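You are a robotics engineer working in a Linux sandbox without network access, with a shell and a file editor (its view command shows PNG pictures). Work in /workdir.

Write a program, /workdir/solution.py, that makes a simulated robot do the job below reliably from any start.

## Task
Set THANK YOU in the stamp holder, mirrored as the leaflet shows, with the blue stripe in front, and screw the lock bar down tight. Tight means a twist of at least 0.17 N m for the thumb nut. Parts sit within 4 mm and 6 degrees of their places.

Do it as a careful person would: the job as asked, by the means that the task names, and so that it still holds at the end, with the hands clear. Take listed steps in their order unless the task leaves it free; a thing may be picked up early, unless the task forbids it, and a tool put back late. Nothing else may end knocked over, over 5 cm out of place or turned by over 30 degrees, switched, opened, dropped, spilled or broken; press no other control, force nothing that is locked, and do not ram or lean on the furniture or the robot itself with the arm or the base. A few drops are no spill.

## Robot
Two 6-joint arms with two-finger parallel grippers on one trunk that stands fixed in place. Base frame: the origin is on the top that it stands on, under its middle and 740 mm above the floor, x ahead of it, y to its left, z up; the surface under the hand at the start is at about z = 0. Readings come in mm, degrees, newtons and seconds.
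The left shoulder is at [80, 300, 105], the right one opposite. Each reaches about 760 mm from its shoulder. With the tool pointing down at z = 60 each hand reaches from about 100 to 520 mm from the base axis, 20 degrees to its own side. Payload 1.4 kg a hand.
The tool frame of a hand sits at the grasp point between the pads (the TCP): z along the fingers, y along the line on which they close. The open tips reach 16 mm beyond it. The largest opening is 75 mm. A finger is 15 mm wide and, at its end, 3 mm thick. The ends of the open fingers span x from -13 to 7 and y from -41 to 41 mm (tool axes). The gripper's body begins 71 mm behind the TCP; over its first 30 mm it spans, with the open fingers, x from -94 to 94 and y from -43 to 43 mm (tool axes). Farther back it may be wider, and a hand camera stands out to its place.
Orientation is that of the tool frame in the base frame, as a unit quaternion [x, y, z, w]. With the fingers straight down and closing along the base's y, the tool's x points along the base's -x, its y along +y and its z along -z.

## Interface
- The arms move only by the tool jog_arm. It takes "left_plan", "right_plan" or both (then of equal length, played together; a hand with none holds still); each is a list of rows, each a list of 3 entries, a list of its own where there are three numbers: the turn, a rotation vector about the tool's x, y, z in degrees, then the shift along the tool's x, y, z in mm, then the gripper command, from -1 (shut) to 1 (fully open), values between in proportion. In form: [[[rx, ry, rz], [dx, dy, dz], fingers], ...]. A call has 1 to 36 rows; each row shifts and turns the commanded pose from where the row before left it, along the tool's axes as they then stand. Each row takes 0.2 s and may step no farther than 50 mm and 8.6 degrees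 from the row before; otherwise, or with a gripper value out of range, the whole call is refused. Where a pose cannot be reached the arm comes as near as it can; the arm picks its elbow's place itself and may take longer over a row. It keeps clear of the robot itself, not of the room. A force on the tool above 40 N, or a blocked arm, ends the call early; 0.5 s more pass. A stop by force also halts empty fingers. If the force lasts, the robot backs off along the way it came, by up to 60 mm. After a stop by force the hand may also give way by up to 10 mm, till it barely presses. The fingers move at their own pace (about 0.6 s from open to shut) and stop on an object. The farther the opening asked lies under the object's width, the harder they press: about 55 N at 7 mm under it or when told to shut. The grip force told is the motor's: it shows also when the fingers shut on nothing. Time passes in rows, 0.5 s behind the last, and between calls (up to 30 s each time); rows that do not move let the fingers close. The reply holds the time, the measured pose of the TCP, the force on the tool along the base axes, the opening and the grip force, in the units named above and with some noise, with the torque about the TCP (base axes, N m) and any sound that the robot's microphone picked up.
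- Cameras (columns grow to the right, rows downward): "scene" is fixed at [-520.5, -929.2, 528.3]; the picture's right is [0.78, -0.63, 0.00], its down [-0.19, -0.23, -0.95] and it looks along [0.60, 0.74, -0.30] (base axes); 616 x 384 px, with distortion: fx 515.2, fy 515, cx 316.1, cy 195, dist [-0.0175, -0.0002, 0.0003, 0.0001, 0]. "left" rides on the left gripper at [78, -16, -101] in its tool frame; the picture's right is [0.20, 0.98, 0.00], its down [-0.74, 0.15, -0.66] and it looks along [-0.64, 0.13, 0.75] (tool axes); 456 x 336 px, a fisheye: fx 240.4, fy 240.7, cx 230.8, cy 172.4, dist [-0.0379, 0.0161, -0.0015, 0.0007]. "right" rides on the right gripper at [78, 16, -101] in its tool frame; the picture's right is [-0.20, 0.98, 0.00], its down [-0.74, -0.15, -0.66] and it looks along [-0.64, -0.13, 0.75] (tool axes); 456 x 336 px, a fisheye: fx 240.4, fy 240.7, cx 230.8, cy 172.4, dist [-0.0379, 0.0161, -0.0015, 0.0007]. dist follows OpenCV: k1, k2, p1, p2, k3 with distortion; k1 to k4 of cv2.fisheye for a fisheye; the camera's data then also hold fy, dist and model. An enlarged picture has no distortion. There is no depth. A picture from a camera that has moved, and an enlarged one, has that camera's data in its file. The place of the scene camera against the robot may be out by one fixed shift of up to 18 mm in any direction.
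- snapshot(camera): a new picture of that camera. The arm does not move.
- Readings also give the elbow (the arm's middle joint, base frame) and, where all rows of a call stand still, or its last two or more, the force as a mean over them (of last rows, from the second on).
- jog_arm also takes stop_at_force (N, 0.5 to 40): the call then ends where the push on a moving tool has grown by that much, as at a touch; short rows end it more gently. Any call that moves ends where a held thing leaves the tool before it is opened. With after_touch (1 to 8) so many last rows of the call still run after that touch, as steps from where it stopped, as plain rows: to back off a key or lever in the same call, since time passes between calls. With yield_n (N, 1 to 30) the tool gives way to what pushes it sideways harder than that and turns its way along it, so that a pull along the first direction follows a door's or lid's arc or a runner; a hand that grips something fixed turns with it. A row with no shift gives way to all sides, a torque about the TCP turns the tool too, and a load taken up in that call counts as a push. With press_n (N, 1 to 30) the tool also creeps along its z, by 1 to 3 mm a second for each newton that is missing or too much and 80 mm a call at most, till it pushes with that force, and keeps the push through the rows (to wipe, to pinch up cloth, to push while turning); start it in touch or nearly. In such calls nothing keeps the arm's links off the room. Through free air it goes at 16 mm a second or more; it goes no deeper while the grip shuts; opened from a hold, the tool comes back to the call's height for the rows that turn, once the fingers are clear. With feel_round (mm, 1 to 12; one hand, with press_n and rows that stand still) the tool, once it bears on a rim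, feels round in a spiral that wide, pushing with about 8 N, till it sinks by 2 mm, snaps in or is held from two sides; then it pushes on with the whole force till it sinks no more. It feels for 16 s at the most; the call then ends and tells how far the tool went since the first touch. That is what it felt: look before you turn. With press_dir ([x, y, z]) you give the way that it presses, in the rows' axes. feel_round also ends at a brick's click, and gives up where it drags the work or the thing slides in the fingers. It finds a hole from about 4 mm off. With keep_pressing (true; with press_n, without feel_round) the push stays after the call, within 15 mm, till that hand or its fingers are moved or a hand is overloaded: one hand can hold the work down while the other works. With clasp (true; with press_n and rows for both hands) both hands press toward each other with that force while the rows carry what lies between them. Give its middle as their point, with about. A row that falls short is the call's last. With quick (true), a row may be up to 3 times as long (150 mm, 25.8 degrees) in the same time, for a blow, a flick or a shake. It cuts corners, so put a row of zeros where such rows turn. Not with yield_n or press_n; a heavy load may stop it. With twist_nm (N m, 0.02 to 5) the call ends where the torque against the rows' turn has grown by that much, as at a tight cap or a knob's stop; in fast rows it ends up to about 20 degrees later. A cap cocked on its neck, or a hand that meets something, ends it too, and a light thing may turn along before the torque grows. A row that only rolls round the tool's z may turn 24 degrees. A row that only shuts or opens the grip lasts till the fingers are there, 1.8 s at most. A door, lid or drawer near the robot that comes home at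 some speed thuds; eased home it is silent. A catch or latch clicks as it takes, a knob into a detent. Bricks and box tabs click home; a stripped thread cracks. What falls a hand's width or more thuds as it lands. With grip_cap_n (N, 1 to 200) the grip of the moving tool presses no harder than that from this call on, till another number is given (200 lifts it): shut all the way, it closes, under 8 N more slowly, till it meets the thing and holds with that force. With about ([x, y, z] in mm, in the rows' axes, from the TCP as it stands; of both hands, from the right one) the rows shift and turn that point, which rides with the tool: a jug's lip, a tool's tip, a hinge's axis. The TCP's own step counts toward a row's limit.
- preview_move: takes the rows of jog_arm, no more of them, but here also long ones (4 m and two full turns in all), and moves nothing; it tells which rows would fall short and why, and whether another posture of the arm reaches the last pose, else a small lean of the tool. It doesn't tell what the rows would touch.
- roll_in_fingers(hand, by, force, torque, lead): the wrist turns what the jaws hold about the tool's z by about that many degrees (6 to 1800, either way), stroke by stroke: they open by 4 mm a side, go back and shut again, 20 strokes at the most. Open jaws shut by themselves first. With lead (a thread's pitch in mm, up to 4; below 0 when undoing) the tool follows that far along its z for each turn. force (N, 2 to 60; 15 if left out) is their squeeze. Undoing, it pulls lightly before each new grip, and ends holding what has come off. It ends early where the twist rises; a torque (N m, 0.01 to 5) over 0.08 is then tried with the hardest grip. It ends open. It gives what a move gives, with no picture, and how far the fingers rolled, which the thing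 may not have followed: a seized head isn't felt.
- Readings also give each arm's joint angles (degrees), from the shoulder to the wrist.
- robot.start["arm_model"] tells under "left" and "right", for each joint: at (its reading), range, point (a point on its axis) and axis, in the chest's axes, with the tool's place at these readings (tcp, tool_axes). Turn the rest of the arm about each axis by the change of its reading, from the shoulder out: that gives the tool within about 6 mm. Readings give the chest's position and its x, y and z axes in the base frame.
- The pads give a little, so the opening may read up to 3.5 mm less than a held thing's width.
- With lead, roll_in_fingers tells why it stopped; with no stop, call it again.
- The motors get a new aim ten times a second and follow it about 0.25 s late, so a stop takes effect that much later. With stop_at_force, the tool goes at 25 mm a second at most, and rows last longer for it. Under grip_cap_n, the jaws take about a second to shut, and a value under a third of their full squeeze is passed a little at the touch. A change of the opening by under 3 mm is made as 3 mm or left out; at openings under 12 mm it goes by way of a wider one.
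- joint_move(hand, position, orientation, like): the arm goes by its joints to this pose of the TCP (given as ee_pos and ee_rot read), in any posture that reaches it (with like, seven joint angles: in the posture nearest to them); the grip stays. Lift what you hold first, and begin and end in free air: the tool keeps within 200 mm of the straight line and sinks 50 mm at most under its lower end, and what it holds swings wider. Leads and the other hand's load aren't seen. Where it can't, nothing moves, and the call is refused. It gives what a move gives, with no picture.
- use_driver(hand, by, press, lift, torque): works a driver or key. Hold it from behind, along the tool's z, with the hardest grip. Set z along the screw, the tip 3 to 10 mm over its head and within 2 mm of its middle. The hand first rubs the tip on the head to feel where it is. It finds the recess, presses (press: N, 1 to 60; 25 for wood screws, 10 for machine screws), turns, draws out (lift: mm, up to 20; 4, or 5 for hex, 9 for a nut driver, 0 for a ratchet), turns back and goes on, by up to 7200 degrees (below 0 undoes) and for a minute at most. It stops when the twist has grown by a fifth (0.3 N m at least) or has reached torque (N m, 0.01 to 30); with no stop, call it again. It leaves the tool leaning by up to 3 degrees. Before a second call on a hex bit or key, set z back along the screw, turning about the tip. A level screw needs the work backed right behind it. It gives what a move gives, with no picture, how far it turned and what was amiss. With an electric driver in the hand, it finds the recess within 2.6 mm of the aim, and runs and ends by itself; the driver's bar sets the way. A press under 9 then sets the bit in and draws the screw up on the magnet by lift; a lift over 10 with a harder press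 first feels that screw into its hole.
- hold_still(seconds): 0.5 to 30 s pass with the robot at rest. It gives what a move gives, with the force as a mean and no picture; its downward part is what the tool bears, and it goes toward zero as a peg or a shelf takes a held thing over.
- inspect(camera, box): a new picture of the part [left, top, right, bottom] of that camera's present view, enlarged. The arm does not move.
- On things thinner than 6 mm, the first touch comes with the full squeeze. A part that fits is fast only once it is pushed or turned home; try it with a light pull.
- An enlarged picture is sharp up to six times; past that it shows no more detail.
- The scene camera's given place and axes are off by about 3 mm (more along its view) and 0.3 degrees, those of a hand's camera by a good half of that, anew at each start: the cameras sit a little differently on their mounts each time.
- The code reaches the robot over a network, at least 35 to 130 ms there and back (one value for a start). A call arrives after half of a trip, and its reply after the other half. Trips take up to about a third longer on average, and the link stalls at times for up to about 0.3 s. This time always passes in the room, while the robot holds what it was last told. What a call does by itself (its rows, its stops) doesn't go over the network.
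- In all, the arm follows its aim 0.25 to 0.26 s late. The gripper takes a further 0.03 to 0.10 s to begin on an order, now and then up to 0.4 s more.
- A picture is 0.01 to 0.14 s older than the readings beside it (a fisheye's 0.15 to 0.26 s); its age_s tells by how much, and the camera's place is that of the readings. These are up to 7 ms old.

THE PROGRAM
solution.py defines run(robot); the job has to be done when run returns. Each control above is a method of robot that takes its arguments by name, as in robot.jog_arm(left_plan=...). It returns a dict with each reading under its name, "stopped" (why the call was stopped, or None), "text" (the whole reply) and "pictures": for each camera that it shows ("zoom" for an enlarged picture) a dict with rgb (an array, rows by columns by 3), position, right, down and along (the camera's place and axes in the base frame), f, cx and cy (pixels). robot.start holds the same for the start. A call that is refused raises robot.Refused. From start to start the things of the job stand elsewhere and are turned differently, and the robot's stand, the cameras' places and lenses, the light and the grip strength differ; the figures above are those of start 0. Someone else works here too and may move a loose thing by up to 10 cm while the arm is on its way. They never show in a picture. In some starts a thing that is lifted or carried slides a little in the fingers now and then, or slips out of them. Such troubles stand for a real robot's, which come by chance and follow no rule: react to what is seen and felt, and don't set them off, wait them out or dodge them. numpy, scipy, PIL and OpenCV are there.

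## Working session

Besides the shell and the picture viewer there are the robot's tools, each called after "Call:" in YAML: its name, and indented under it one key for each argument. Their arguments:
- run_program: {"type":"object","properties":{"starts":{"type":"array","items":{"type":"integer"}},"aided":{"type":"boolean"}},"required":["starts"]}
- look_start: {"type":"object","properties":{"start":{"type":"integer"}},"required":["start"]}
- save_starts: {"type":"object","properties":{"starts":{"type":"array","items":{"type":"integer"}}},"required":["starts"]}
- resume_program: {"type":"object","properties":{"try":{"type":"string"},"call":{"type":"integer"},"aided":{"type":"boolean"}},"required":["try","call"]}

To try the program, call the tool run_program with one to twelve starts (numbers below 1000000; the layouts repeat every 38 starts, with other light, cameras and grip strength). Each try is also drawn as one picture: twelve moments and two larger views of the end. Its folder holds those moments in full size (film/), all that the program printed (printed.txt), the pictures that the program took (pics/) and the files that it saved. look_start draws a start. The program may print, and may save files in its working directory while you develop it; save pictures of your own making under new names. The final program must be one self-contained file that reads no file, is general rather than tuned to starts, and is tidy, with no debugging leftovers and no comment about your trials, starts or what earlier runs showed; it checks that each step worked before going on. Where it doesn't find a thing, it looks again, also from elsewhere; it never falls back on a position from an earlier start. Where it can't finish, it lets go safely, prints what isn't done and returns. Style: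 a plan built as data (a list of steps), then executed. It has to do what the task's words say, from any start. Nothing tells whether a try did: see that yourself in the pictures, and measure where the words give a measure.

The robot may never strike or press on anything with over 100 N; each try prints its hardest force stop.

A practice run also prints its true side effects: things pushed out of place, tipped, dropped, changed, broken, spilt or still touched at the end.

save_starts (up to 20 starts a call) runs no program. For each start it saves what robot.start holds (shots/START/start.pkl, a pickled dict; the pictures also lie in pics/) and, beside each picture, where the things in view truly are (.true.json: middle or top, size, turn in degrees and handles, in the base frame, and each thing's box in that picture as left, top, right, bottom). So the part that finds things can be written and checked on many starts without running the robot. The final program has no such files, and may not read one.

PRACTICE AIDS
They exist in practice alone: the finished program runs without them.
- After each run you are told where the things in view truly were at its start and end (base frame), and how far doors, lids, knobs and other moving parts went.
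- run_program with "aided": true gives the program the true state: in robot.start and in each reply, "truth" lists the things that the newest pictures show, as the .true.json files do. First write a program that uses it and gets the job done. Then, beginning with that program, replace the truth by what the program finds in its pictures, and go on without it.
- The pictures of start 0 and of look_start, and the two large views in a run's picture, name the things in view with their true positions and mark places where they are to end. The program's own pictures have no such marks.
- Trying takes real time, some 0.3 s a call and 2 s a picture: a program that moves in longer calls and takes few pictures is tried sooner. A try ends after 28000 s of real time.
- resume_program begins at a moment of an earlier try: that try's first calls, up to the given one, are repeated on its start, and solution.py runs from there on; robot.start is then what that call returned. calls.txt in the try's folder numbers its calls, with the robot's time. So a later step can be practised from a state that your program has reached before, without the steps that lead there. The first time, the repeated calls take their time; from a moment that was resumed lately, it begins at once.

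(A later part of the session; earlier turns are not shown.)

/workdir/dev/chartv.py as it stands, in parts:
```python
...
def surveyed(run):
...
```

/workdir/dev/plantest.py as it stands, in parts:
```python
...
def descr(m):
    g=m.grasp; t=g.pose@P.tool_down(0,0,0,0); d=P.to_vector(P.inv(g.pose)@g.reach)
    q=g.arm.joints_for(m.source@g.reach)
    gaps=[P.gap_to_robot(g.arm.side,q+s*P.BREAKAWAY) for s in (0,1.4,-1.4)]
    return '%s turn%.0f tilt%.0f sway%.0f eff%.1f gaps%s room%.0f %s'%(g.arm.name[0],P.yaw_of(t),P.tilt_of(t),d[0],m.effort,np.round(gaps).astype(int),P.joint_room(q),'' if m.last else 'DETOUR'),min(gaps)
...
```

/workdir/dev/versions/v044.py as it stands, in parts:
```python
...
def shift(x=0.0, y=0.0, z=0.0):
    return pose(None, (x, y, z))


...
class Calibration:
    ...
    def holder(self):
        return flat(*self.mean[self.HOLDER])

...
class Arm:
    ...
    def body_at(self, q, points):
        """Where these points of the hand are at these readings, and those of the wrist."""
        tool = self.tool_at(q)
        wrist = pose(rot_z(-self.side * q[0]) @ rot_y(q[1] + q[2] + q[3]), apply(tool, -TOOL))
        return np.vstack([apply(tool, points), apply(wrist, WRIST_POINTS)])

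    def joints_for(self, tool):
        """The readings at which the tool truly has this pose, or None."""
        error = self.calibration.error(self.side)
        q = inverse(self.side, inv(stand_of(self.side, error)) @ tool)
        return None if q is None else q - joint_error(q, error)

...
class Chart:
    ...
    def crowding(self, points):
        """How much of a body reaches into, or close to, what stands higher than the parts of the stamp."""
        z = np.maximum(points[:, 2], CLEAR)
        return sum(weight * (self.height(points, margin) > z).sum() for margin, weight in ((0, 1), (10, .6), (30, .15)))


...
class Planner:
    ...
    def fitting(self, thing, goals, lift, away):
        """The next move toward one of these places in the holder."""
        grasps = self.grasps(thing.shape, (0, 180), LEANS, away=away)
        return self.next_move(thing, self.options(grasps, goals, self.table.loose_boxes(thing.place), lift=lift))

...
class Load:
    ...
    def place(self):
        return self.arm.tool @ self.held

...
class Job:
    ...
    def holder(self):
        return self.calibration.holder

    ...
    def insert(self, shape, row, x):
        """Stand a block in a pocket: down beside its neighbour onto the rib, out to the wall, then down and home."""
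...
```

```bash
cd /workdir && cat dev/parts/75_plan.py
```

```text
# ---------------------------------------------------------- choosing moves

LEANS = (10, 0, 20, 30, -10, -20)
TIP = 16                        # from the TCP to the fingertips
PAD = shift(1.7, 0, -10)        # from the middle of the pads to the TCP
APPROACH = shift(z=25)          # the fingers come straight down from this far above a grip
BODY = np.array([(x, y, z) for x in np.linspace(-94, 94, 9) for z in (-71, -110, -150)
                 for y in np.linspace(-47, 47, 7 if (abs(x), z) == (94, -71) else 4)])


def hand_points(opening):
    """Points on the fingers and the body of a hand, in the tool's axes."""
    heights = [16, 9, 2, -10, -20, -30, -36, -42, -47]
    sections = [np.interp(heights, [row[0] for row in FINGER[::-1]], [row[k] for row in FINGER[::-1]]) for k in (1, 2, 3)]
    return np.vstack([BODY, [[x, side * (opening / 2 + y), z] for z, back, front, thick in zip(heights, *sections)
                             for x in np.linspace(back, front, 4) for y in (0, thick) for side in (-1, 1)]])


def body_points(shape):
    counts = np.ceil((np.array(shape.high) - shape.low) / 12).astype(int) + 1
    return np.array(list(itertools.product(*map(np.linspace, shape.low, shape.high, counts))))


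def copies(shape, place):
    """The places that look the same as this one."""
    return [place @ flat(0, 0, turn) for turn in range(0, 360, 360 // shape.turns)]


@dataclass(eq=False)
class Grasp:
    arm: Arm
    reach: np.ndarray       # the pose of the open hand, in the thing's axes
    pose: np.ndarray        # and of the shut one, to which the thing aligns itself
    width: float
    effort: float


@dataclass
class Move:
    """Take a thing from source and bring it to target; last tells whether that is its goal."""
    effort: float
    grasp: Grasp
    source: np.ndarray
    target: np.ndarray
    last: bool = False


class Planner:
    """Chooses the arm and the grip for a thing, and a place to set it down where one grip will not do."""
    DETOUR = 6.0

    def __init__(self, table, arms):
        self.table, self.arms, self.failures = table, arms, []

    def avoid(self, arm, tool, penalty):
        """From now on, poses like this one count as more awkward."""
        self.failures.append((arm, tool, penalty))

    def grasps(self, shape, turns, leans, sways=(0,), offsets=(0,), away=0):
        """Grips on a thing on the table; away is the side of its x on which it will have no neighbour."""
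        grasps = []
        for arm, turn, lean, sway, offset in itertools.product(self.arms, turns, leans, sways, offsets):
            overhang = max(.2 * (lean - 10) * away * np.cos(np.radians(turn)), 0)
            height = shape.grip_height + .09 * abs(lean) + .08 * abs(sway)
            pads = flat(away * min(2 + overhang, 5), 0, turn) @ tool_down(offset, 0, height, 0, lean)
            effort = (.025 * abs(lean - shape.lean) + .1 * max(abs(lean) - 25, 0) + .3 * (turn % 180 > 0) + .6 * overhang
                      + .006 * sway ** 2 + .3 * abs(offset))
            grasps.append(Grasp(arm, pads @ pose(rot_x(sway)) @ PAD, pads @ PAD, 2 * shape.high[1 if turn % 180 == 0 else 0], effort))
        return grasps

    def effort(self, arm, tool, lift, opening, boxes):
        """How awkward it is to have the tool at this pose, coming from where lift would shift it."""
        joints = [arm.joints_for(tool), arm.joints_for(lift @ tool)]
        room = min(map(joint_room, joints))
        if room < 3:
            return np.inf
        gap = min(gap_to_robot(arm.side, q) for q in joints)
        points = arm.body_at(joints[0], hand_points(opening))
        if gap < -3 or (clear := clearance(points, boxes)) < -1.5 or (crowding := self.table.chart.crowding(points)) > 14:
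            return np.inf
        penalties = [penalty if np.trace(tool[:3, :3].T @ bad[:3, :3]) > 2.975 else penalty / 8
                     for other, bad, penalty in self.failures if other is arm and apart(tool, bad) < 40]
        return (.1 * max(10 - room, 0) + .08 * max(55 - joints[0][2], 0) + .015 * max(35 - gap, 0) ** 2 + sum(penalties)
                + .3 * max(5 - clear, 0) ** 2 + crowding)

    def options(self, grasps, places, boxes, taking=False, lift=APPROACH):
        """For each grasp that can be had: the effort at the easiest of these places, and that place."""
        best = {grasp: min(((self.effort(grasp.arm, place @ (grasp.reach if taking else grasp.pose), lift, grasp.width + 9, boxes),
                             place) for place in places), key=lambda option: option[0]) for grasp in grasps}
        return {grasp: option for grasp, option in best.items() if option[0] < np.inf}

    @staticmethod
    def join(sources, targets, last=False):
        moves = [Move(grasp.effort + sources[grasp][0] + targets[grasp][0], grasp, sources[grasp][1], targets[grasp][1], last)
                 for grasp in sources if grasp in targets]
        return min(moves, key=lambda move: move.effort, default=None)

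    @staticmethod
    def easiest(options, count=3):
        """The few easiest grasps of each arm."""
        ranked = sorted(options, key=lambda grasp: options[grasp][0] + grasp.effort)
        return [grasp for side in SIDES.values() for grasp in [g for g in ranked if g.arm.side == side][:count]]

    def is_free(self, shape, place, boxes):
        points = apply(place, body_points(shape))
        return self.table.chart.height(points, 10).max() < 30 and clearance(points + (0, 0, 10), boxes) > 10

    def free_spots(self, shape, near, boxes, count=8):
        """Bare places to set a thing down, each at every turn, beginning with those near a point."""
        grid = np.array(list(itertools.product(np.arange(160, 480, 25), np.arange(-650, 651, 25))), float)
        ease = np.min([abs(norm(grid - arm_foot(side)[:2], 1) - 340) for side in SIDES.values()], 0)
        taken = []
        for point in grid[np.argsort(norm(grid - near, 1) + 1.5 * ease)]:
            if len(taken) < count and self.table.chart.height(point, 10) < 30 and all(norm(point - other) > 55 for other in taken):
                places = [flat(*point, yaw) for yaw in range(0, 360 // shape.turns, 30)]
                places = [place for place in places if self.is_free(shape, place, boxes)]
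                if places:
                    taken.append(point)
                    yield places

    def removals(self, thing, near, boxes):
        """For one free spot after another: the moves that bring a thing there."""
        shape = thing.shape
        grasps = self.grasps(shape, shape.grips, LEANS + (40, -30), shape.sways, (0, -4, 4))
        sources = self.options(grasps, copies(shape, thing.place), self.table.obstacles(thing.place), True)
        for places in self.free_spots(shape, near, boxes, 12):
            moves = [self.join(sources, self.options(self.easiest(sources), copies(shape, place), boxes)) for place in places]
            yield [move for move in moves if move]

    def next_move(self, thing, targets):
        """The move that takes a thing to one of the targets, or the first of two."""
        if not targets:
            raise Trouble("its goal is out of reach")
        shape, boxes = thing.shape, self.table.obstacles(thing.place)
        best = self.join(self.options(targets, copies(shape, thing.place), boxes, True), targets, True)
        least, floor = best.effort if best else np.inf, min(effort + grasp.effort for grasp, (effort, _) in targets.items())
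        spots = self.removals(thing, next(iter(targets.values()))[1][:2, 3], boxes)
        while least > floor + self.DETOUR and (moves := next(spots, None)) is not None:
            for first in moves:
                second = self.join(self.options(self.easiest(targets), copies(shape, first.target), boxes, True), targets)
                if second and first.effort + second.effort + self.DETOUR / 2 < least:
                    best, least = first, first.effort + second.effort + self.DETOUR / 2
        if best is None:
            raise Trouble("it is out of reach")
        return best

    def fitting(self, thing, goals, lift, away):
        """The next move toward one of these places in the holder."""
        grasps = self.grasps(thing.shape, (0, 180), LEANS, away=away)
        return self.next_move(thing, self.options(grasps, goals, self.table.loose_boxes(thing.place), lift=lift))

    def righting(self, thing):
        """The next move toward tipping a fallen thing over."""
        shape, boxes = thing.shape, self.table.obstacles(thing.place)
        goals = [place @ shape.tipped for places in self.free_spots(shape, thing.place[:2, 3], boxes) for place in places]
        grasps = self.grasps(shape, (0,), np.negative(shape.tipping_leans)) + self.grasps(shape, (180,), shape.tipping_leans)
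        return self.next_move(thing, self.options(grasps, goals, boxes) if goals else {})

    def aside(self, thing, room):
        """The move that takes a thing out of a box."""
        spots = self.removals(thing, thing.place[:2, 3], self.table.obstacles(thing.place) + [room])
        moves = list(itertools.chain(*itertools.islice(spots, 3)))
        if not moves:
            raise Trouble(f"{thing.shape.name} is out of reach")
        return min(moves, key=lambda move: move.effort)

    def pinch(self, solid, place):
        """The arm, the pose of its tool and the width of the best grip on a solid that lies anyhow."""
        points, normals = apply(place, solid.points), solid.normals @ place[:3, :3].T
        boxes = self.table.all_boxes()
        grips = []
        for yaw, lean, sway, along, bite in itertools.product(
                range(0, 360, 15), LEANS, (0, -18, 18), range(-60, 61, 20) if solid.shape is BAR else (0,), range(8, -9, -3)):
            tool = tool_down(*apply(place, (along, 0, 0)), yaw, lean) @ pose(rot_x(sway)) @ shift(z=bite - TIP)
            (x, y, z), across = apply(inv(tool), points).T, normals @ tool[:3, 1]
            between = (abs(x) < 7) & (z < TIP - 1)
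            contact = min(np.maximum(side * across[between] - .8, 0).sum() for side in (-1, 1)) / .2 * solid.patch
            if contact > 15 and np.ptp(y[between]) < 42:
                grips.append((200 / contact + .02 * (abs(lean) + abs(sway) + abs(along)),
                              tool @ shift(y=(y[between].min() + y[between].max()) / 2), np.ptp(y[between])))
        best = (np.inf, None)
        for (cost, tool, width), arm in itertools.product(sorted(grips, key=lambda grip: grip[0]), self.arms):
            if cost < best[0]:
                effort = sum(self.effort(arm, tool, APPROACH, width + play, boxes) for play in (0, 12)) / 2
                best = min(best, (cost + effort, arm, tool, width), key=lambda option: option[0])
        if best[1] is None:
            raise Trouble("the fingers cannot get at it")
        return best[1:]

    def spot_for(self, load):
        """A place on the table for what a hand holds."""
        arm, boxes, best = load.arm, self.table.obstacles(), (np.inf, None)
        for places in self.free_spots(load.shape, arm.tool[:2, 3], boxes):
            for place in itertools.chain(*(copies(load.shape, place) for place in places)):
                effort = self.effort(arm, place @ inv(load.held), APPROACH, arm.width + 10, boxes)
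                best = min(best, (effort, place), key=lambda option: option[0])
            if best[0] < 1:
                break
        if best[1] is None:
            raise Trouble("no room to set it down")
        return best[1]
```

```bash
cd /workdir && cat dev/plantest.py && cat dev/parts/70_table.py && diff /tmp/old.txt /tmp/new.txt | head -80
```

```text
"""offline: plans on true layouts with drawn arm errors"""
import sys,pickle,time; sys.path.insert(0,'/workdir/dev')
import numpy as np, prog as P, hard
np.set_printoptions(precision=1,suppress=True,linewidth=200)
def setup(i,seed):
    class R: start=pickle.load(open(f'/workdir/shots/{i}/start.pkl','rb'))
    j=P.Job(R); rng=np.random.default_rng(seed)
    if seed:
        for s in (1,-1):
            e=P.ERROR_MEAN+rng.normal(size=P.ERRORS)*P.ERROR_SPREAD*.7; e[9]=2-3*e[3]*0+rng.normal()*8
            j.calibration.mean[j.calibration.part(s)]=e
    class C(P.Chart):
        def __init__(s):
            s.heights=np.zeros((95,180)); s.heights[72:]=200
            s.widened={m:s.heights for m in (0,10,30)}
    j.table.chart=C()
    for t in hard.layout(i):
        if 'centre' not in t or 'yaw' not in t: continue
        n=t['name'].replace('letter ','').replace(' block','').replace('lock ','').replace('thumb ','')
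        p=P.flat(*t['centre'][:2],t['yaw'])
        if 'holder' in n:
            H=p@P.shift(y=3.5); j.calibration.mean[-3:]=H[0,3],H[1,3],t['yaw'] if abs(P.wrap(t['yaw']+90))<30 else -90
        sh=P.BLOCKS.get(n) or P.BLOCKS.get(n.upper()) or {'bar':P.BAR,'nut':P.NUT}.get(n)
        if sh and not any(P.apart(p,o.place)<5 for o in j.table.loose): j.table.loose.append(P.Thing(sh,p,1))
    return j
def descr(m):
    g=m.grasp; t=g.pose@P.tool_down(0,0,0,0); d=P.to_vector(P.inv(g.pose)@g.reach)
    q=g.arm.joints_for(m.source@g.reach)
    gaps=[P.gap_to_robot(g.arm.side,q+s*P.BREAKAWAY) for s in (0,1.4,-1.4)]
    return '%s turn%.0f tilt%.0f sway%.0f eff%.1f gaps%s room%.0f %s'%(g.arm.name[0],P.yaw_of(t),P.tilt_of(t),d[0],m.effort,np.round(gaps).astype(int),P.joint_room(q),'' if m.last else 'DETOUR'),min(gaps)
if __name__=='__main__':
  for i in map(int,sys.argv[2:]):
    for seed in range(int(sys.argv[1])):
        j=setup(i,seed)
        for th in j.table.loose:
            if th.shape.name in P.SPARE_LETTERS: continue
            x,y=th.place[:2,3]
            dp=np.hypot(x,y); db=np.hypot(max(abs(x-60)-45,0),max(abs(abs(y)-300)-116,0))
            if not(dp<150 or db<70 or x<20): continue
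            goal={'nut':P.shift(70,0,36),'bar':P.shift(z=36)}.get(th.shape.name,P.shift(0,21,12))
            t0=time.process_time()
            try: s,g=descr(j.planner.fitting(th,[j.holder@goal],P.shift(z=43),0))
            except P.Trouble as e: s,g='FAIL '+str(e),-9
            if g<8: print(i,seed,th.shape.name,'(%.0f %.0f)'%(x,y),s,'%.0fs'%(time.process_time()-t0),flush=True)
# ------------------------------------------------------ what is on the table

CLEAR = 62.0    # above all the parts of the stamp
TALLEST = 160   # of the things on the table, but for the leaflets
LEAFLET_SLOPE = 1.75


class Chart:
    """How high things stand, carved out of the space through which bare table was seen."""
    origin, step, levels = np.array([-150, -900]), 10, np.arange(0, 300, 20)

    def __init__(self, views, low_things):
        x, y, z = np.meshgrid(np.arange(-150, 800, self.step), np.arange(-900, 900, self.step), self.levels, indexing="ij")
        points = np.stack([x, y, z], -1).astype(np.float32)
        free = np.zeros(x.shape, bool)
        for view in views:
            to_camera = inv(view.camera())
            bare = bare_table(view).astype(np.uint8)
            low = bare.copy()
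            for shape, place in low_things:
                view.fill(low, bounds(shape, to_camera @ place, 12))
            local = apply(to_camera, points)
            pixels = view.pixels(local)
            seen = view.shows(pixels) & (local[..., 2] > 40)
            column, row = pixels[seen].round().astype(int).T
            free[seen] |= (bare[row, column] > 0) | (low[row, column] > 0) & (z[seen] > 50)
        for shape, place in low_things:
            local = apply(inv(place), points)[..., :2]
            free |= (abs(local) < np.abs([shape.low, shape.high]).max(0)[:2] + 20).all(3) & (z > 30)
        heights, x, y = np.cumprod(~free, 2).sum(2) * 20.0, x[..., 0], y[..., 0]
        # The robot is no part of the chart, and a leaflet, wider than all else, leans back from its foot.
        heights[(x < 145) & (abs(y) < 480)] = 0
        leaflet = ndimage.binary_erosion((heights > 0) & (x > 400), np.ones((5, 35)), border_value=1)
        leaflet = ndimage.binary_dilation(leaflet, np.ones((5, 43)), mask=heights > 0)
        behind = np.cumsum(np.cumsum(leaflet, 0) > 0, 0) * self.step
        near = ndimage.binary_dilation(behind > 0, np.ones((9, 1)))
        self.heights = np.maximum(behind * LEAFLET_SLOPE, np.minimum(heights, np.where(near, 40, TALLEST)))
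        self.widened = {margin: ndimage.grey_dilation(self.heights, footprint=cv2.getStructuringElement(
            cv2.MORPH_ELLIPSE, (2 * margin // self.step + 1,) * 2)) for margin in (0, 10, 30)}

    def height(self, points, margin):
        index = np.clip(((points[..., :2] - self.origin) / self.step).round().astype(int), 0, np.array(self.heights.shape) - 1)
        return self.widened[margin][index[..., 0], index[..., 1]]

    def hides(self, eye, point):
        """Whether a point lies behind the robot, or something tall stands between it and the eye."""
        ray = np.linspace(np.r_[point, 15], eye, 40)
        return point[0] < -70 or (self.height(ray, 0) > np.maximum(ray[:, 2], CLEAR)).sum() > 1

    def crowding(self, points):
        """How much of a body reaches into, or close to, what stands higher than the parts of the stamp."""
        z = np.maximum(points[:, 2], CLEAR)
        return sum(weight * (self.height(points, margin) > z).sum() for margin, weight in ((0, 1), (10, .6), (30, .15)))


@dataclass(eq=False)
class Thing:
    shape: object
    place: np.ndarray       # of a fitted thing: in the holder's axes
    weight: float = 0.0     # how much it has been seen


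class Table:
    """What is known of the things: those that lie loose, and those fitted in the holder."""

    def __init__(self, calibration):
        self.calibration, self.loose, self.fitted, self.chart = calibration, [], [], None

    def note(self, shape, place, weight):
        """Take in that a thing was seen lying there."""
        if self.on_holder(place):
            return None
        same = [thing for thing in self.loose if thing.shape is shape and apart(thing.place, place) < 22]
        self.loose = [thing for thing in self.loose if thing not in same]
        self.loose.append(Thing(shape, place, weight + sum(thing.weight for thing in same)))
        return self.loose[-1]

    def forget(self, place, but=None):
        self.loose = [thing for thing in self.loose if thing is but or apart(thing.place, place) > 14]

    def on_holder(self, place):
        x, y, _ = apply(inv(self.calibration.holder), place[:3, 3])
        return HOLDER.low[0] < x < HOLDER.high[0] and HOLDER.low[1] < y < HOLDER.high[1]

    def candidates(self, shape):
        """The loose things that may be of this shape, the likeliest first."""
        kinds = [shape] + FALLEN[shape]
        return sorted((thing for thing in self.loose if thing.shape in kinds),
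                      key=lambda thing: (thing.shape is not shape, -thing.weight))

    def fitted_at(self, shape, x):
        return next((thing for thing in self.fitted if thing.shape is shape and abs(thing.place[0, 3] - x) < 35), None)

    def fitted_boxes(self, but=None):
        """All but those at and beside this place in the holder."""
        return [box(thing.shape.low, thing.shape.high, self.calibration.holder @ thing.place, .3)
                for thing in self.fitted if but is None or apart(thing.place, but) > 27]

    def holder_boxes(self):
        return [(self.calibration.holder @ place, low, high) for place, low, high in HOLDER.parts]

    def loose_boxes(self, but=None):
        """All but the thing at this place."""
        return [box(thing.shape.low, thing.shape.high, thing.place) for thing in self.loose
                if but is None or apart(thing.place, but) > 14]

    def all_boxes(self):
        return self.loose_boxes() + self.holder_boxes() + self.fitted_boxes()

    def obstacles(self, but=None):
        """The loose things, the holder with all that goes into it, and the plates that the arms stand on."""
        holder = self.calibration.holder
        stands = [stand_of(side, self.calibration.error(side)) @ shift(*arm_foot(side)) for side in SIDES.values()]
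        return (self.loose_boxes(but) + [box((-40, -116, -9), (40, 116, 52), stand) for stand in stands]
                + [box(HOLDER.low, HOLDER.high, holder), box((-57, -40, 0), (57, 40, 45), holder),
                   box((-85, -13, 0), (85, 13, 45), holder)])


def clearance(points, boxes):
    """Least distance of any point from the boxes and the table; below zero if one is inside."""
    least, middle = 2 * points[:, 2].min() - 2, points.mean(0)
    for place, low, high in boxes:
        if norm(place[:2, 3] - middle[:2]) < 170 + max(high):
            local = apply(inv(place), points)
            beyond = np.maximum(low - local, local - high)
            least = min(least, (norm(np.maximum(beyond, 0), 1) + np.minimum(beyond.max(1), 0)).min())
    return least
41c41
< 3 A [ 527. -131.] | r turn180 tilt40 sway0 eff2.3 gaps[154 154 154] room74 DETOUR
---
> 3 A [ 527. -131.] | r turn180 tilt40 sway14 eff3.4 gaps[154 154 154] room73 DETOUR
81c81
< 6 Y [135.  66.] | l turn180 tilt10 sway0 eff0.0 gaps[79 72 73] room42 DETOUR
---
> 6 Y [135.  66.] | r turn0 tilt20 sway0 eff0.2 gaps[89 76 98] room43 DETOUR
106c106
< 8 heart [ 78. -23.] | r turn180 tilt30 sway0 eff3.0 gaps[25 15 36] room10 DETOUR
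---
> 8 heart [ 78. -23.] | r turn180 tilt20 sway0 eff3.0 gaps[24 13 36] room5 DETOUR
200c200
< 16 T [262. 164.] | l turn180 tilt20 sway0 eff0.8 gaps[79 77 80] room15 
---
> 16 T [262. 164.] | l turn180 tilt10 sway0 eff2.1 gaps[80 80 81] room24 
204c204
< 16 K [336. 259.] | l turn180 tilt20 sway0 eff0.8 gaps[107 104 110] room15 
---
> 16 K [336. 259.] | l turn180 tilt10 sway0 eff0.9 gaps[117 114 119] room24 
227c227
< 18 H [134. 294.] | r turn0 tilt20 sway-28 eff11.9 gaps[15 -4 35] room28 DETOUR
---
> 18 H [134. 294.] | l turn0 tilt30 sway-14 eff7.9 gaps[24 28 17] room15 DETOUR
238c238
< 18 nut [ 556. -183.] | r turn0 tilt40 sway-10 eff13.1 gaps[154 154 154] room71 DETOUR
---
> 18 nut [ 556. -183.] | FAIL it is out of reach
270c270
< 21 heart [ 173. -137.] | r turn0 tilt10 sway0 eff0.0 gaps[34 42 27] room39 DETOUR
---
> 21 heart [ 173. -137.] | l turn180 tilt20 sway0 eff0.2 gaps[78 60 96] room29 DETOUR
314c314
< 24 nut [ 513. -218.] | r turn180 tilt30 sway0 eff1.2 gaps[154 154 154] room61 
---
> 24 nut [ 513. -218.] | r turn180 tilt30 sway0 eff4.8 gaps[154 154 154] room61 
401c401
< 31 nut [295. -59.] | r turn0 tilt20 sway0 eff2.1 gaps[150 152 149] room46 DETOUR
---
> 31 nut [295. -59.] | r turn0 tilt0 sway10 eff2.5 gaps[153 154 152] room41 DETOUR
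412c412
< 32 heart [194. 273.] | l turn-90 tilt20 sway0 eff1.1 gaps[54 59 50] room23 DETOUR
---
> 32 heart [194. 273.] | l turn-90 tilt10 sway0 eff2.2 gaps[44 49 40] room26 DETOUR
429c429
< 34 T [ 56. 176.] | r turn90 tilt30 sway14 eff22.3 gaps[2 4 9] room62 DETOUR
---
> 34 T [ 56. 176.] | l turn-90 tilt30 sway-14 eff23.0 gaps[7 4 6] room13 DETOUR
440c440
< 34 nut [151. 116.] | r turn180 tilt0 sway0 eff0.0 gaps[44 24 64] room16 
---
> 34 nut [151. 116.] | r turn180 tilt0 sway0 eff0.0 gaps[40 27 55] room22 
449c449
< 35 O [ 506. -164.] | r turn180 tilt30 sway0 eff1.0 gaps[154 154 154] room58 
---
> 35 O [ 506. -164.] | r turn180 tilt30 sway0 eff2.8 gaps[154 154 154] room58 
```

```bash
cd /workdir && cat dev/chartv.py dev/exact.py; ls runs | tail -30; grep -n "FINGER" dev/parts/*.py; grep -n -A8 "^FINGER" dev/parts/20_view.py; grep -n -B1 -A8 "^FINGER" dev/versions/v044.py; grep -n -A8 "def hand_points" dev/versions/v044.py
```

```text
"""chart of a logged run, rebuilt from its survey snapshots: chartv.py RUN... -> /tmp/a.png"""
import sys; sys.path.insert(0,'/workdir/dev')
from exact import *
import prog as P
def surveyed(run):
    R=Fake(run,None); L=R.L; snaps=[i for i,l in enumerate(L) if l[0]=='snapshot'][:16]
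    after=next(i for i in range(snaps[-1],len(L)) if L[i][0]=='inspect' and L[i][3] and L[i][3]['loose'])
    j,arm,v,R,_=at(run,after,P); views=[]; j.calibration.moved=lambda *a:None
    for i in snaps:
        cam=L[i][1]['camera']; a=j.arms[cam=='right']; a.aim=L[i][3]['aim'][cam]
        k=max(k for k in range(i) if cam+'_gripper_width' in L[k][2]); a.read(L[k][2]); views.append(a.view_of(R.reply(i)['pictures'][cam]))
    low=[(t.shape,t.place) for t in j.table.loose]+[(P.HOLDER,j.holder)]
    j.table.chart=P.Chart(views,low); j.log=L
    return j,views,low
def draw(j,ch=None,k=4):
    h=(ch or j.table.chart).heights
    im=cv2.applyColorMap(np.clip(h/300*255,0,255).astype(np.uint8),cv2.COLORMAP_JET)
    im=cv2.resize(im,None,fx=k,fy=k,interpolation=cv2.INTER_NEAREST)
    px=lambda p:tuple((((p[:2]-P.Chart.origin)/10+.5)*k).astype(int)[::-1].tolist())
    for t in j.table.loose+[P.Thing(P.HOLDER,j.holder)]:
        cv2.polylines(im,[np.array([px(p) for p in P.bounds(t.shape,t.place)[[0,2,6,4]]])],True,(255,255,255),1)
    for x in range(0,700,100): cv2.line(im,px(np.array([x,-900])),px(np.array([x,900])),(0,0,0),1)
    return np.ascontiguousarray(im[::-1,::-1][int(12*k):-int(10*k)])
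if __name__=='__main__':
    ims=[]
    for r in sys.argv[1:]:
        im=draw(surveyed(r)[0]); f=cv2.imread(sorted(glob.glob('/workdir/runs/%s/film/*'%r))[5]); f=cv2.resize(f,(int(f.shape[1]*im.shape[0]/f.shape[0]),im.shape[0]))
        cv2.putText(im,r,(5,20),0,.6,(255,255,255),2); ims.append(np.hstack([im,f]))
    cv2.imwrite('/tmp/a.png',np.vstack(ims))
"""exact replay of a logged run: job,R,P=replay('037_start18',140) stops before call 140 (R.n=139, R.stop=None lets it go on)"""
import sys,glob,io,contextlib,importlib; sys.path[:0]=['/workdir/dev','/workdir/dev/versions']
from lg import *
np.set_printoptions(precision=2,suppress=True,linewidth=200); cv2.setNumThreads(1)
class Stop(BaseException): pass
class Fake:
    class Refused(Exception): pass
    def __init__(s,run,stop): s.run,s.L,s.stop,s.n,s.clock,s.pics,s.truth=run,load(run),stop,0,0,0,[]; s.files=dict(zip([i for i,l in enumerate(s.L) if i and l[2].get('pictures')],sorted([f for f in glob.glob('/workdir/runs/%s/pics/*.png'%run) if '/000_' not in f],key=lambda f:int(f.split('/')[-1].split('_')[0])))); s.start=s.reply(0); s.off=0
    def reply(s,i):
        r=dict(s.L[i][2])
        if r.get('pictures'):
            ps={}
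            for c,p in r['pictures'].items():
                fs=[s.files[i]] if i in s.files else glob.glob('/workdir/runs/%s/pics/000_%s.png'%(s.run,c))
                rgb=cv2.imread(fs[0])[...,::-1].copy() if fs else None; j=cv2.imdecode(p['rgb'],1)
                if rgb is None or rgb.shape!=j.shape or abs(rgb.astype(int)-j).mean()>4: rgb=j; s.lossy=i
                ps[c]=dict(p,rgb=rgb)
            r['pictures']=ps
        return r
    def __getattr__(s,name):
        if name=='lossy': return None
        def f(**k):
            if s.stop and s.n+1>=s.stop: raise Stop()
            short=lambda n,k:n=='jog_arm' and len(k.get('left_plan') or k.get('right_plan'))==1
            if short(name,k) and not short(*s.L[s.n+1][:2]): return s.last
            if short(*s.L[s.n+1][:2]) and not short(name,k): s.n+=1
            s.n+=1; assert s.L[s.n][0]==name,(s.n,name,s.L[s.n][0])
            if name=='inspect' and k['box']!=s.L[s.n][1]['box']: s.off+=1
            r=s.reply(s.n); s.clock=r.get('clock',s.clock); s.truth=r.get('truth') or []
            if name in('jog_arm','joint_move'): s.last=r
            return r
        return f
def replay(run,stop,version=None,quiet=True,patch=None):
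    P=importlib.import_module(version or 'v'+run[:3]); R=Fake(run,stop); J={}
    init=P.Job.__init__
    def init2(j,r): init(j,r); J['j']=j
    P.Job.__init__=init2
    if patch: patch(P,R)
    with contextlib.suppress(Stop), contextlib.redirect_stdout(io.StringIO() if quiet else sys.stdout): P.run(R)
    P.Job.__init__=init; R.stop=None
    return J['j'],R,P
def overlay(P,view,place,shape,col=(0,255,0),im=None,k=2):
    if im is None: im=cv2.resize(np.ascontiguousarray(view.picture['rgb'][...,::-1]),None,fx=k,fy=k,interpolation=cv2.INTER_CUBIC)
    for p in view.pixels(P.apply(place,shape.edges(P.inv(place)[:3,3])[:,:3])): cv2.circle(im,tuple(((p+.5)*k*8).astype(int).tolist()),10,col,-1,cv2.LINE_AA,3)
    return im

def at(run,i,P=None):
    """job and view for picture i, from the state logged with it (or state.pkl)"""
    P=P or importlib.import_module('prog'); R=Fake(run,None); j=P.Job(R); st=R.L[i][3]; cam=R.L[i][1]['camera']; arm=j.arms[cam=='right']; j.arm=arm
    shapes=dict(P.BLOCKS,bar=P.BAR,nut=P.NUT); shapes['fallen block']=P.FALLEN_BLOCKS[0]; shapes['fallen nut']=P.NUT_ON_RIM; shapes['fallen bar']=P.BAR_ON_SIDE
    if st:
        j.calibration.mean,j.calibration.cov=st['mean'].copy(),st['cov'].astype(float); arm.aim=st['aim'][cam]
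        j.table.fitted=[P.Thing(shapes[n],p) for n,p in st['fitted']]; j.table.loose=[P.Thing(shapes[n],p) for n,p in st['loose'] if n in shapes]
    else: j.calibration.mean,j.calibration.cov,_=pickle.load(open('/workdir/runs/%s/state.pkl'%run,'rb'))
    k=max(k for k in range(i) if cam+'_gripper_width' in R.L[k][2]); moved=j.calibration.moved; j.calibration.moved=lambda *a:None
    arm.read(R.L[k][2]); v=arm.view_of(list(R.reply(i)['pictures'].values())[0]); j.calibration.moved=moved; R.n=i-1
    j.eyes.has_holder=True
    return j,arm,v,R,P
042_start68
042_start69
042_start72
043_start0
043_start10
043_start11
043_start2
043_start20
043_start27
043_start37
043_start4
043_start5
043_start6
043_start7
043_start9
044_start38
044_start43
044_start44
044_start46
044_start49
044_start50
044_start52
044_start53
044_start54
044_start56
044_start58
044_start79
045_start52
046_start0
047_start0
dev/parts/20_view.py:4:FINGER = [(16, -7, 6, 3), (-10, -28, 8, 8), (-30, -52, 10, 15), (-47, -94, 13, 22), (-72, -94, 18, 34)]
dev/parts/20_view.py:54:        for side, sections in itertools.product((-1, 1), zip(FINGER, FINGER[1:])):
dev/parts/75_plan.py:14:    sections = [np.interp(heights, [row[0] for row in FINGER[::-1]], [row[k] for row in FINGER[::-1]]) for k in (1, 2, 3)]
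4:FINGER = [(16, -7, 6, 3), (-10, -28, 8, 8), (-30, -52, 10, 15), (-47, -94, 13, 22), (-72, -94, 18, 34)]
5-PALM = corners((-94, -47, -100), (16, 47, -68))
6-
7-
8-def camera_pose(picture):
9-    axes = np.array([picture["right"], picture["down"], picture["along"]]).T
10-    return pose(Rotation.from_matrix(axes).as_matrix(), picture["position"])
11-
12-
198-# A finger along the tool's z: where, its edges in x, and its thickness.
199:FINGER = [(16, -7, 6, 3), (-10, -19, 8, 8), (-30, -29, 10, 15), (-50, -45, 13, 24), (-72, -94, 18, 34)]
200-PALM = corners((-94, -47, -100), (16, 47, -68))
201-
202-
203-def camera_pose(picture):
204-    axes = np.array([picture["right"], picture["down"], picture["along"]]).T
205-    return pose(Rotation.from_matrix(axes).as_matrix(), picture["position"])
206-
207-
1456:def hand_points(opening):
1457-    """Points on the fingers and the body of a hand, in the tool's axes."""
1458-    heights = [16, 9, 2, -10, -30, -50]
1459-    sections = [np.interp(heights, [row[0] for row in FINGER[::-1]], [row[k] for row in FINGER[::-1]]) for k in (1, 2, 3)]
1460-    return np.vstack([BODY, [[x, side * (opening / 2 + y), z] for z, back, front, thick in zip(heights, *sections)
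1461-                             for x in np.linspace(back, front, 4) for y in (0, thick) for side in (-1, 1)]])
1462-
1463-
1464-def body_points(shape):
```

```bash
cd /workdir && cat > dev/realplan.py <<'EOF'
"""realplan.py RUN...: first move for every part with the real chart, old hand vs new hand"""
import sys; sys.path.insert(0,'/workdir/dev')
from chartv import *
from plantest import descr
import v044
new=P.hand_points
for run in sys.argv[1:]:
    j,views,low=surveyed(run); j.table.fitted=[]
    for th in list(j.table.loose):
        n=th.shape.name
        if n in P.SPARE_LETTERS or th.place[0,3]<480: continue
        goal={'nut':P.shift(70,0,36),'bar':P.shift(z=36)}.get(n,P.shift(0,21,12))
        for name,hp in (('old',v044.hand_points),('new',new)):
            P.hand_points=hp
            try:
                m=j.planner.fitting(th,[j.holder@goal],P.shift(z=43 if n not in('nut','bar') else 26),0); d=descr(m)[0]
                g=m.grasp; pts=g.arm.body_at(g.arm.joints_for(m.source@g.reach),hp(g.width+9)); d+=' crowd %.1f'%j.table.chart.crowding(pts)
            except P.Trouble as e: d='FAIL '+str(e)
            print(run,n,th.place[:2,3].round(),name,d,flush=True)
EOF
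timeout 550 python dev/realplan.py 044_start56 044_start79 041_start24 042_start35 2>&1 | tail -30
```

```text
044_start56 nut [ 560. -188.] old r turn0 tilt30 sway0 eff1.2 gaps[154 154 154] room59  crowd 0.0
044_start56 nut [ 560. -188.] new r turn0 tilt30 sway0 eff1.7 gaps[154 154 154] room45  crowd 0.4
044_start79 A [ 523. -121.] old r turn180 tilt30 sway0 eff8.7 gaps[154 154 154] room59 DETOUR crowd 6.5
044_start79 A [ 523. -121.] new r turn180 tilt40 sway14 eff11.8 gaps[154 154 154] room70 DETOUR crowd 7.2
Traceback (most recent call last):
  File "/workdir/dev/realplan.py", line 8, in <module>
    j,views,low=surveyed(run); j.table.fitted=[]
                ~~~~~~~~^^^^^
  File "/workdir/dev/chartv.py", line 6, in surveyed
    R=Fake(run,None); L=R.L; snaps=[i for i,l in enumerate(L) if l[0]=='snapshot'][:16]
  File "/workdir/dev/exact.py", line 8, in __init__
    def __init__(s,run,stop): s.run,s.L,s.stop,s.n,s.clock,s.pics,s.truth=run,load(run),stop,0,0,0,[]; s.files=dict(zip([i for i,l in enumerate(s.L) if i and l[2].get('pictures')],sorted([f for f in glob.glob('/workdir/runs/%s/pics/*.png'%run) if '/000_' not in f],key=lambda f:int(f.split('/')[-1].split('_')[0])))); s.start=s.reply(0); s.off=0
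                                                                              ~~~~^^^^^
  File "/workdir/dev/lg.py", line 5, in load
    with open(run+'/log.pkl','rb') as f:
         ~~~~^^^^^^^^^^^^^^^^^^^^^
FileNotFoundError: [Errno 2] No such file or directory: '/workdir/runs/041_start24/log.pkl'
```

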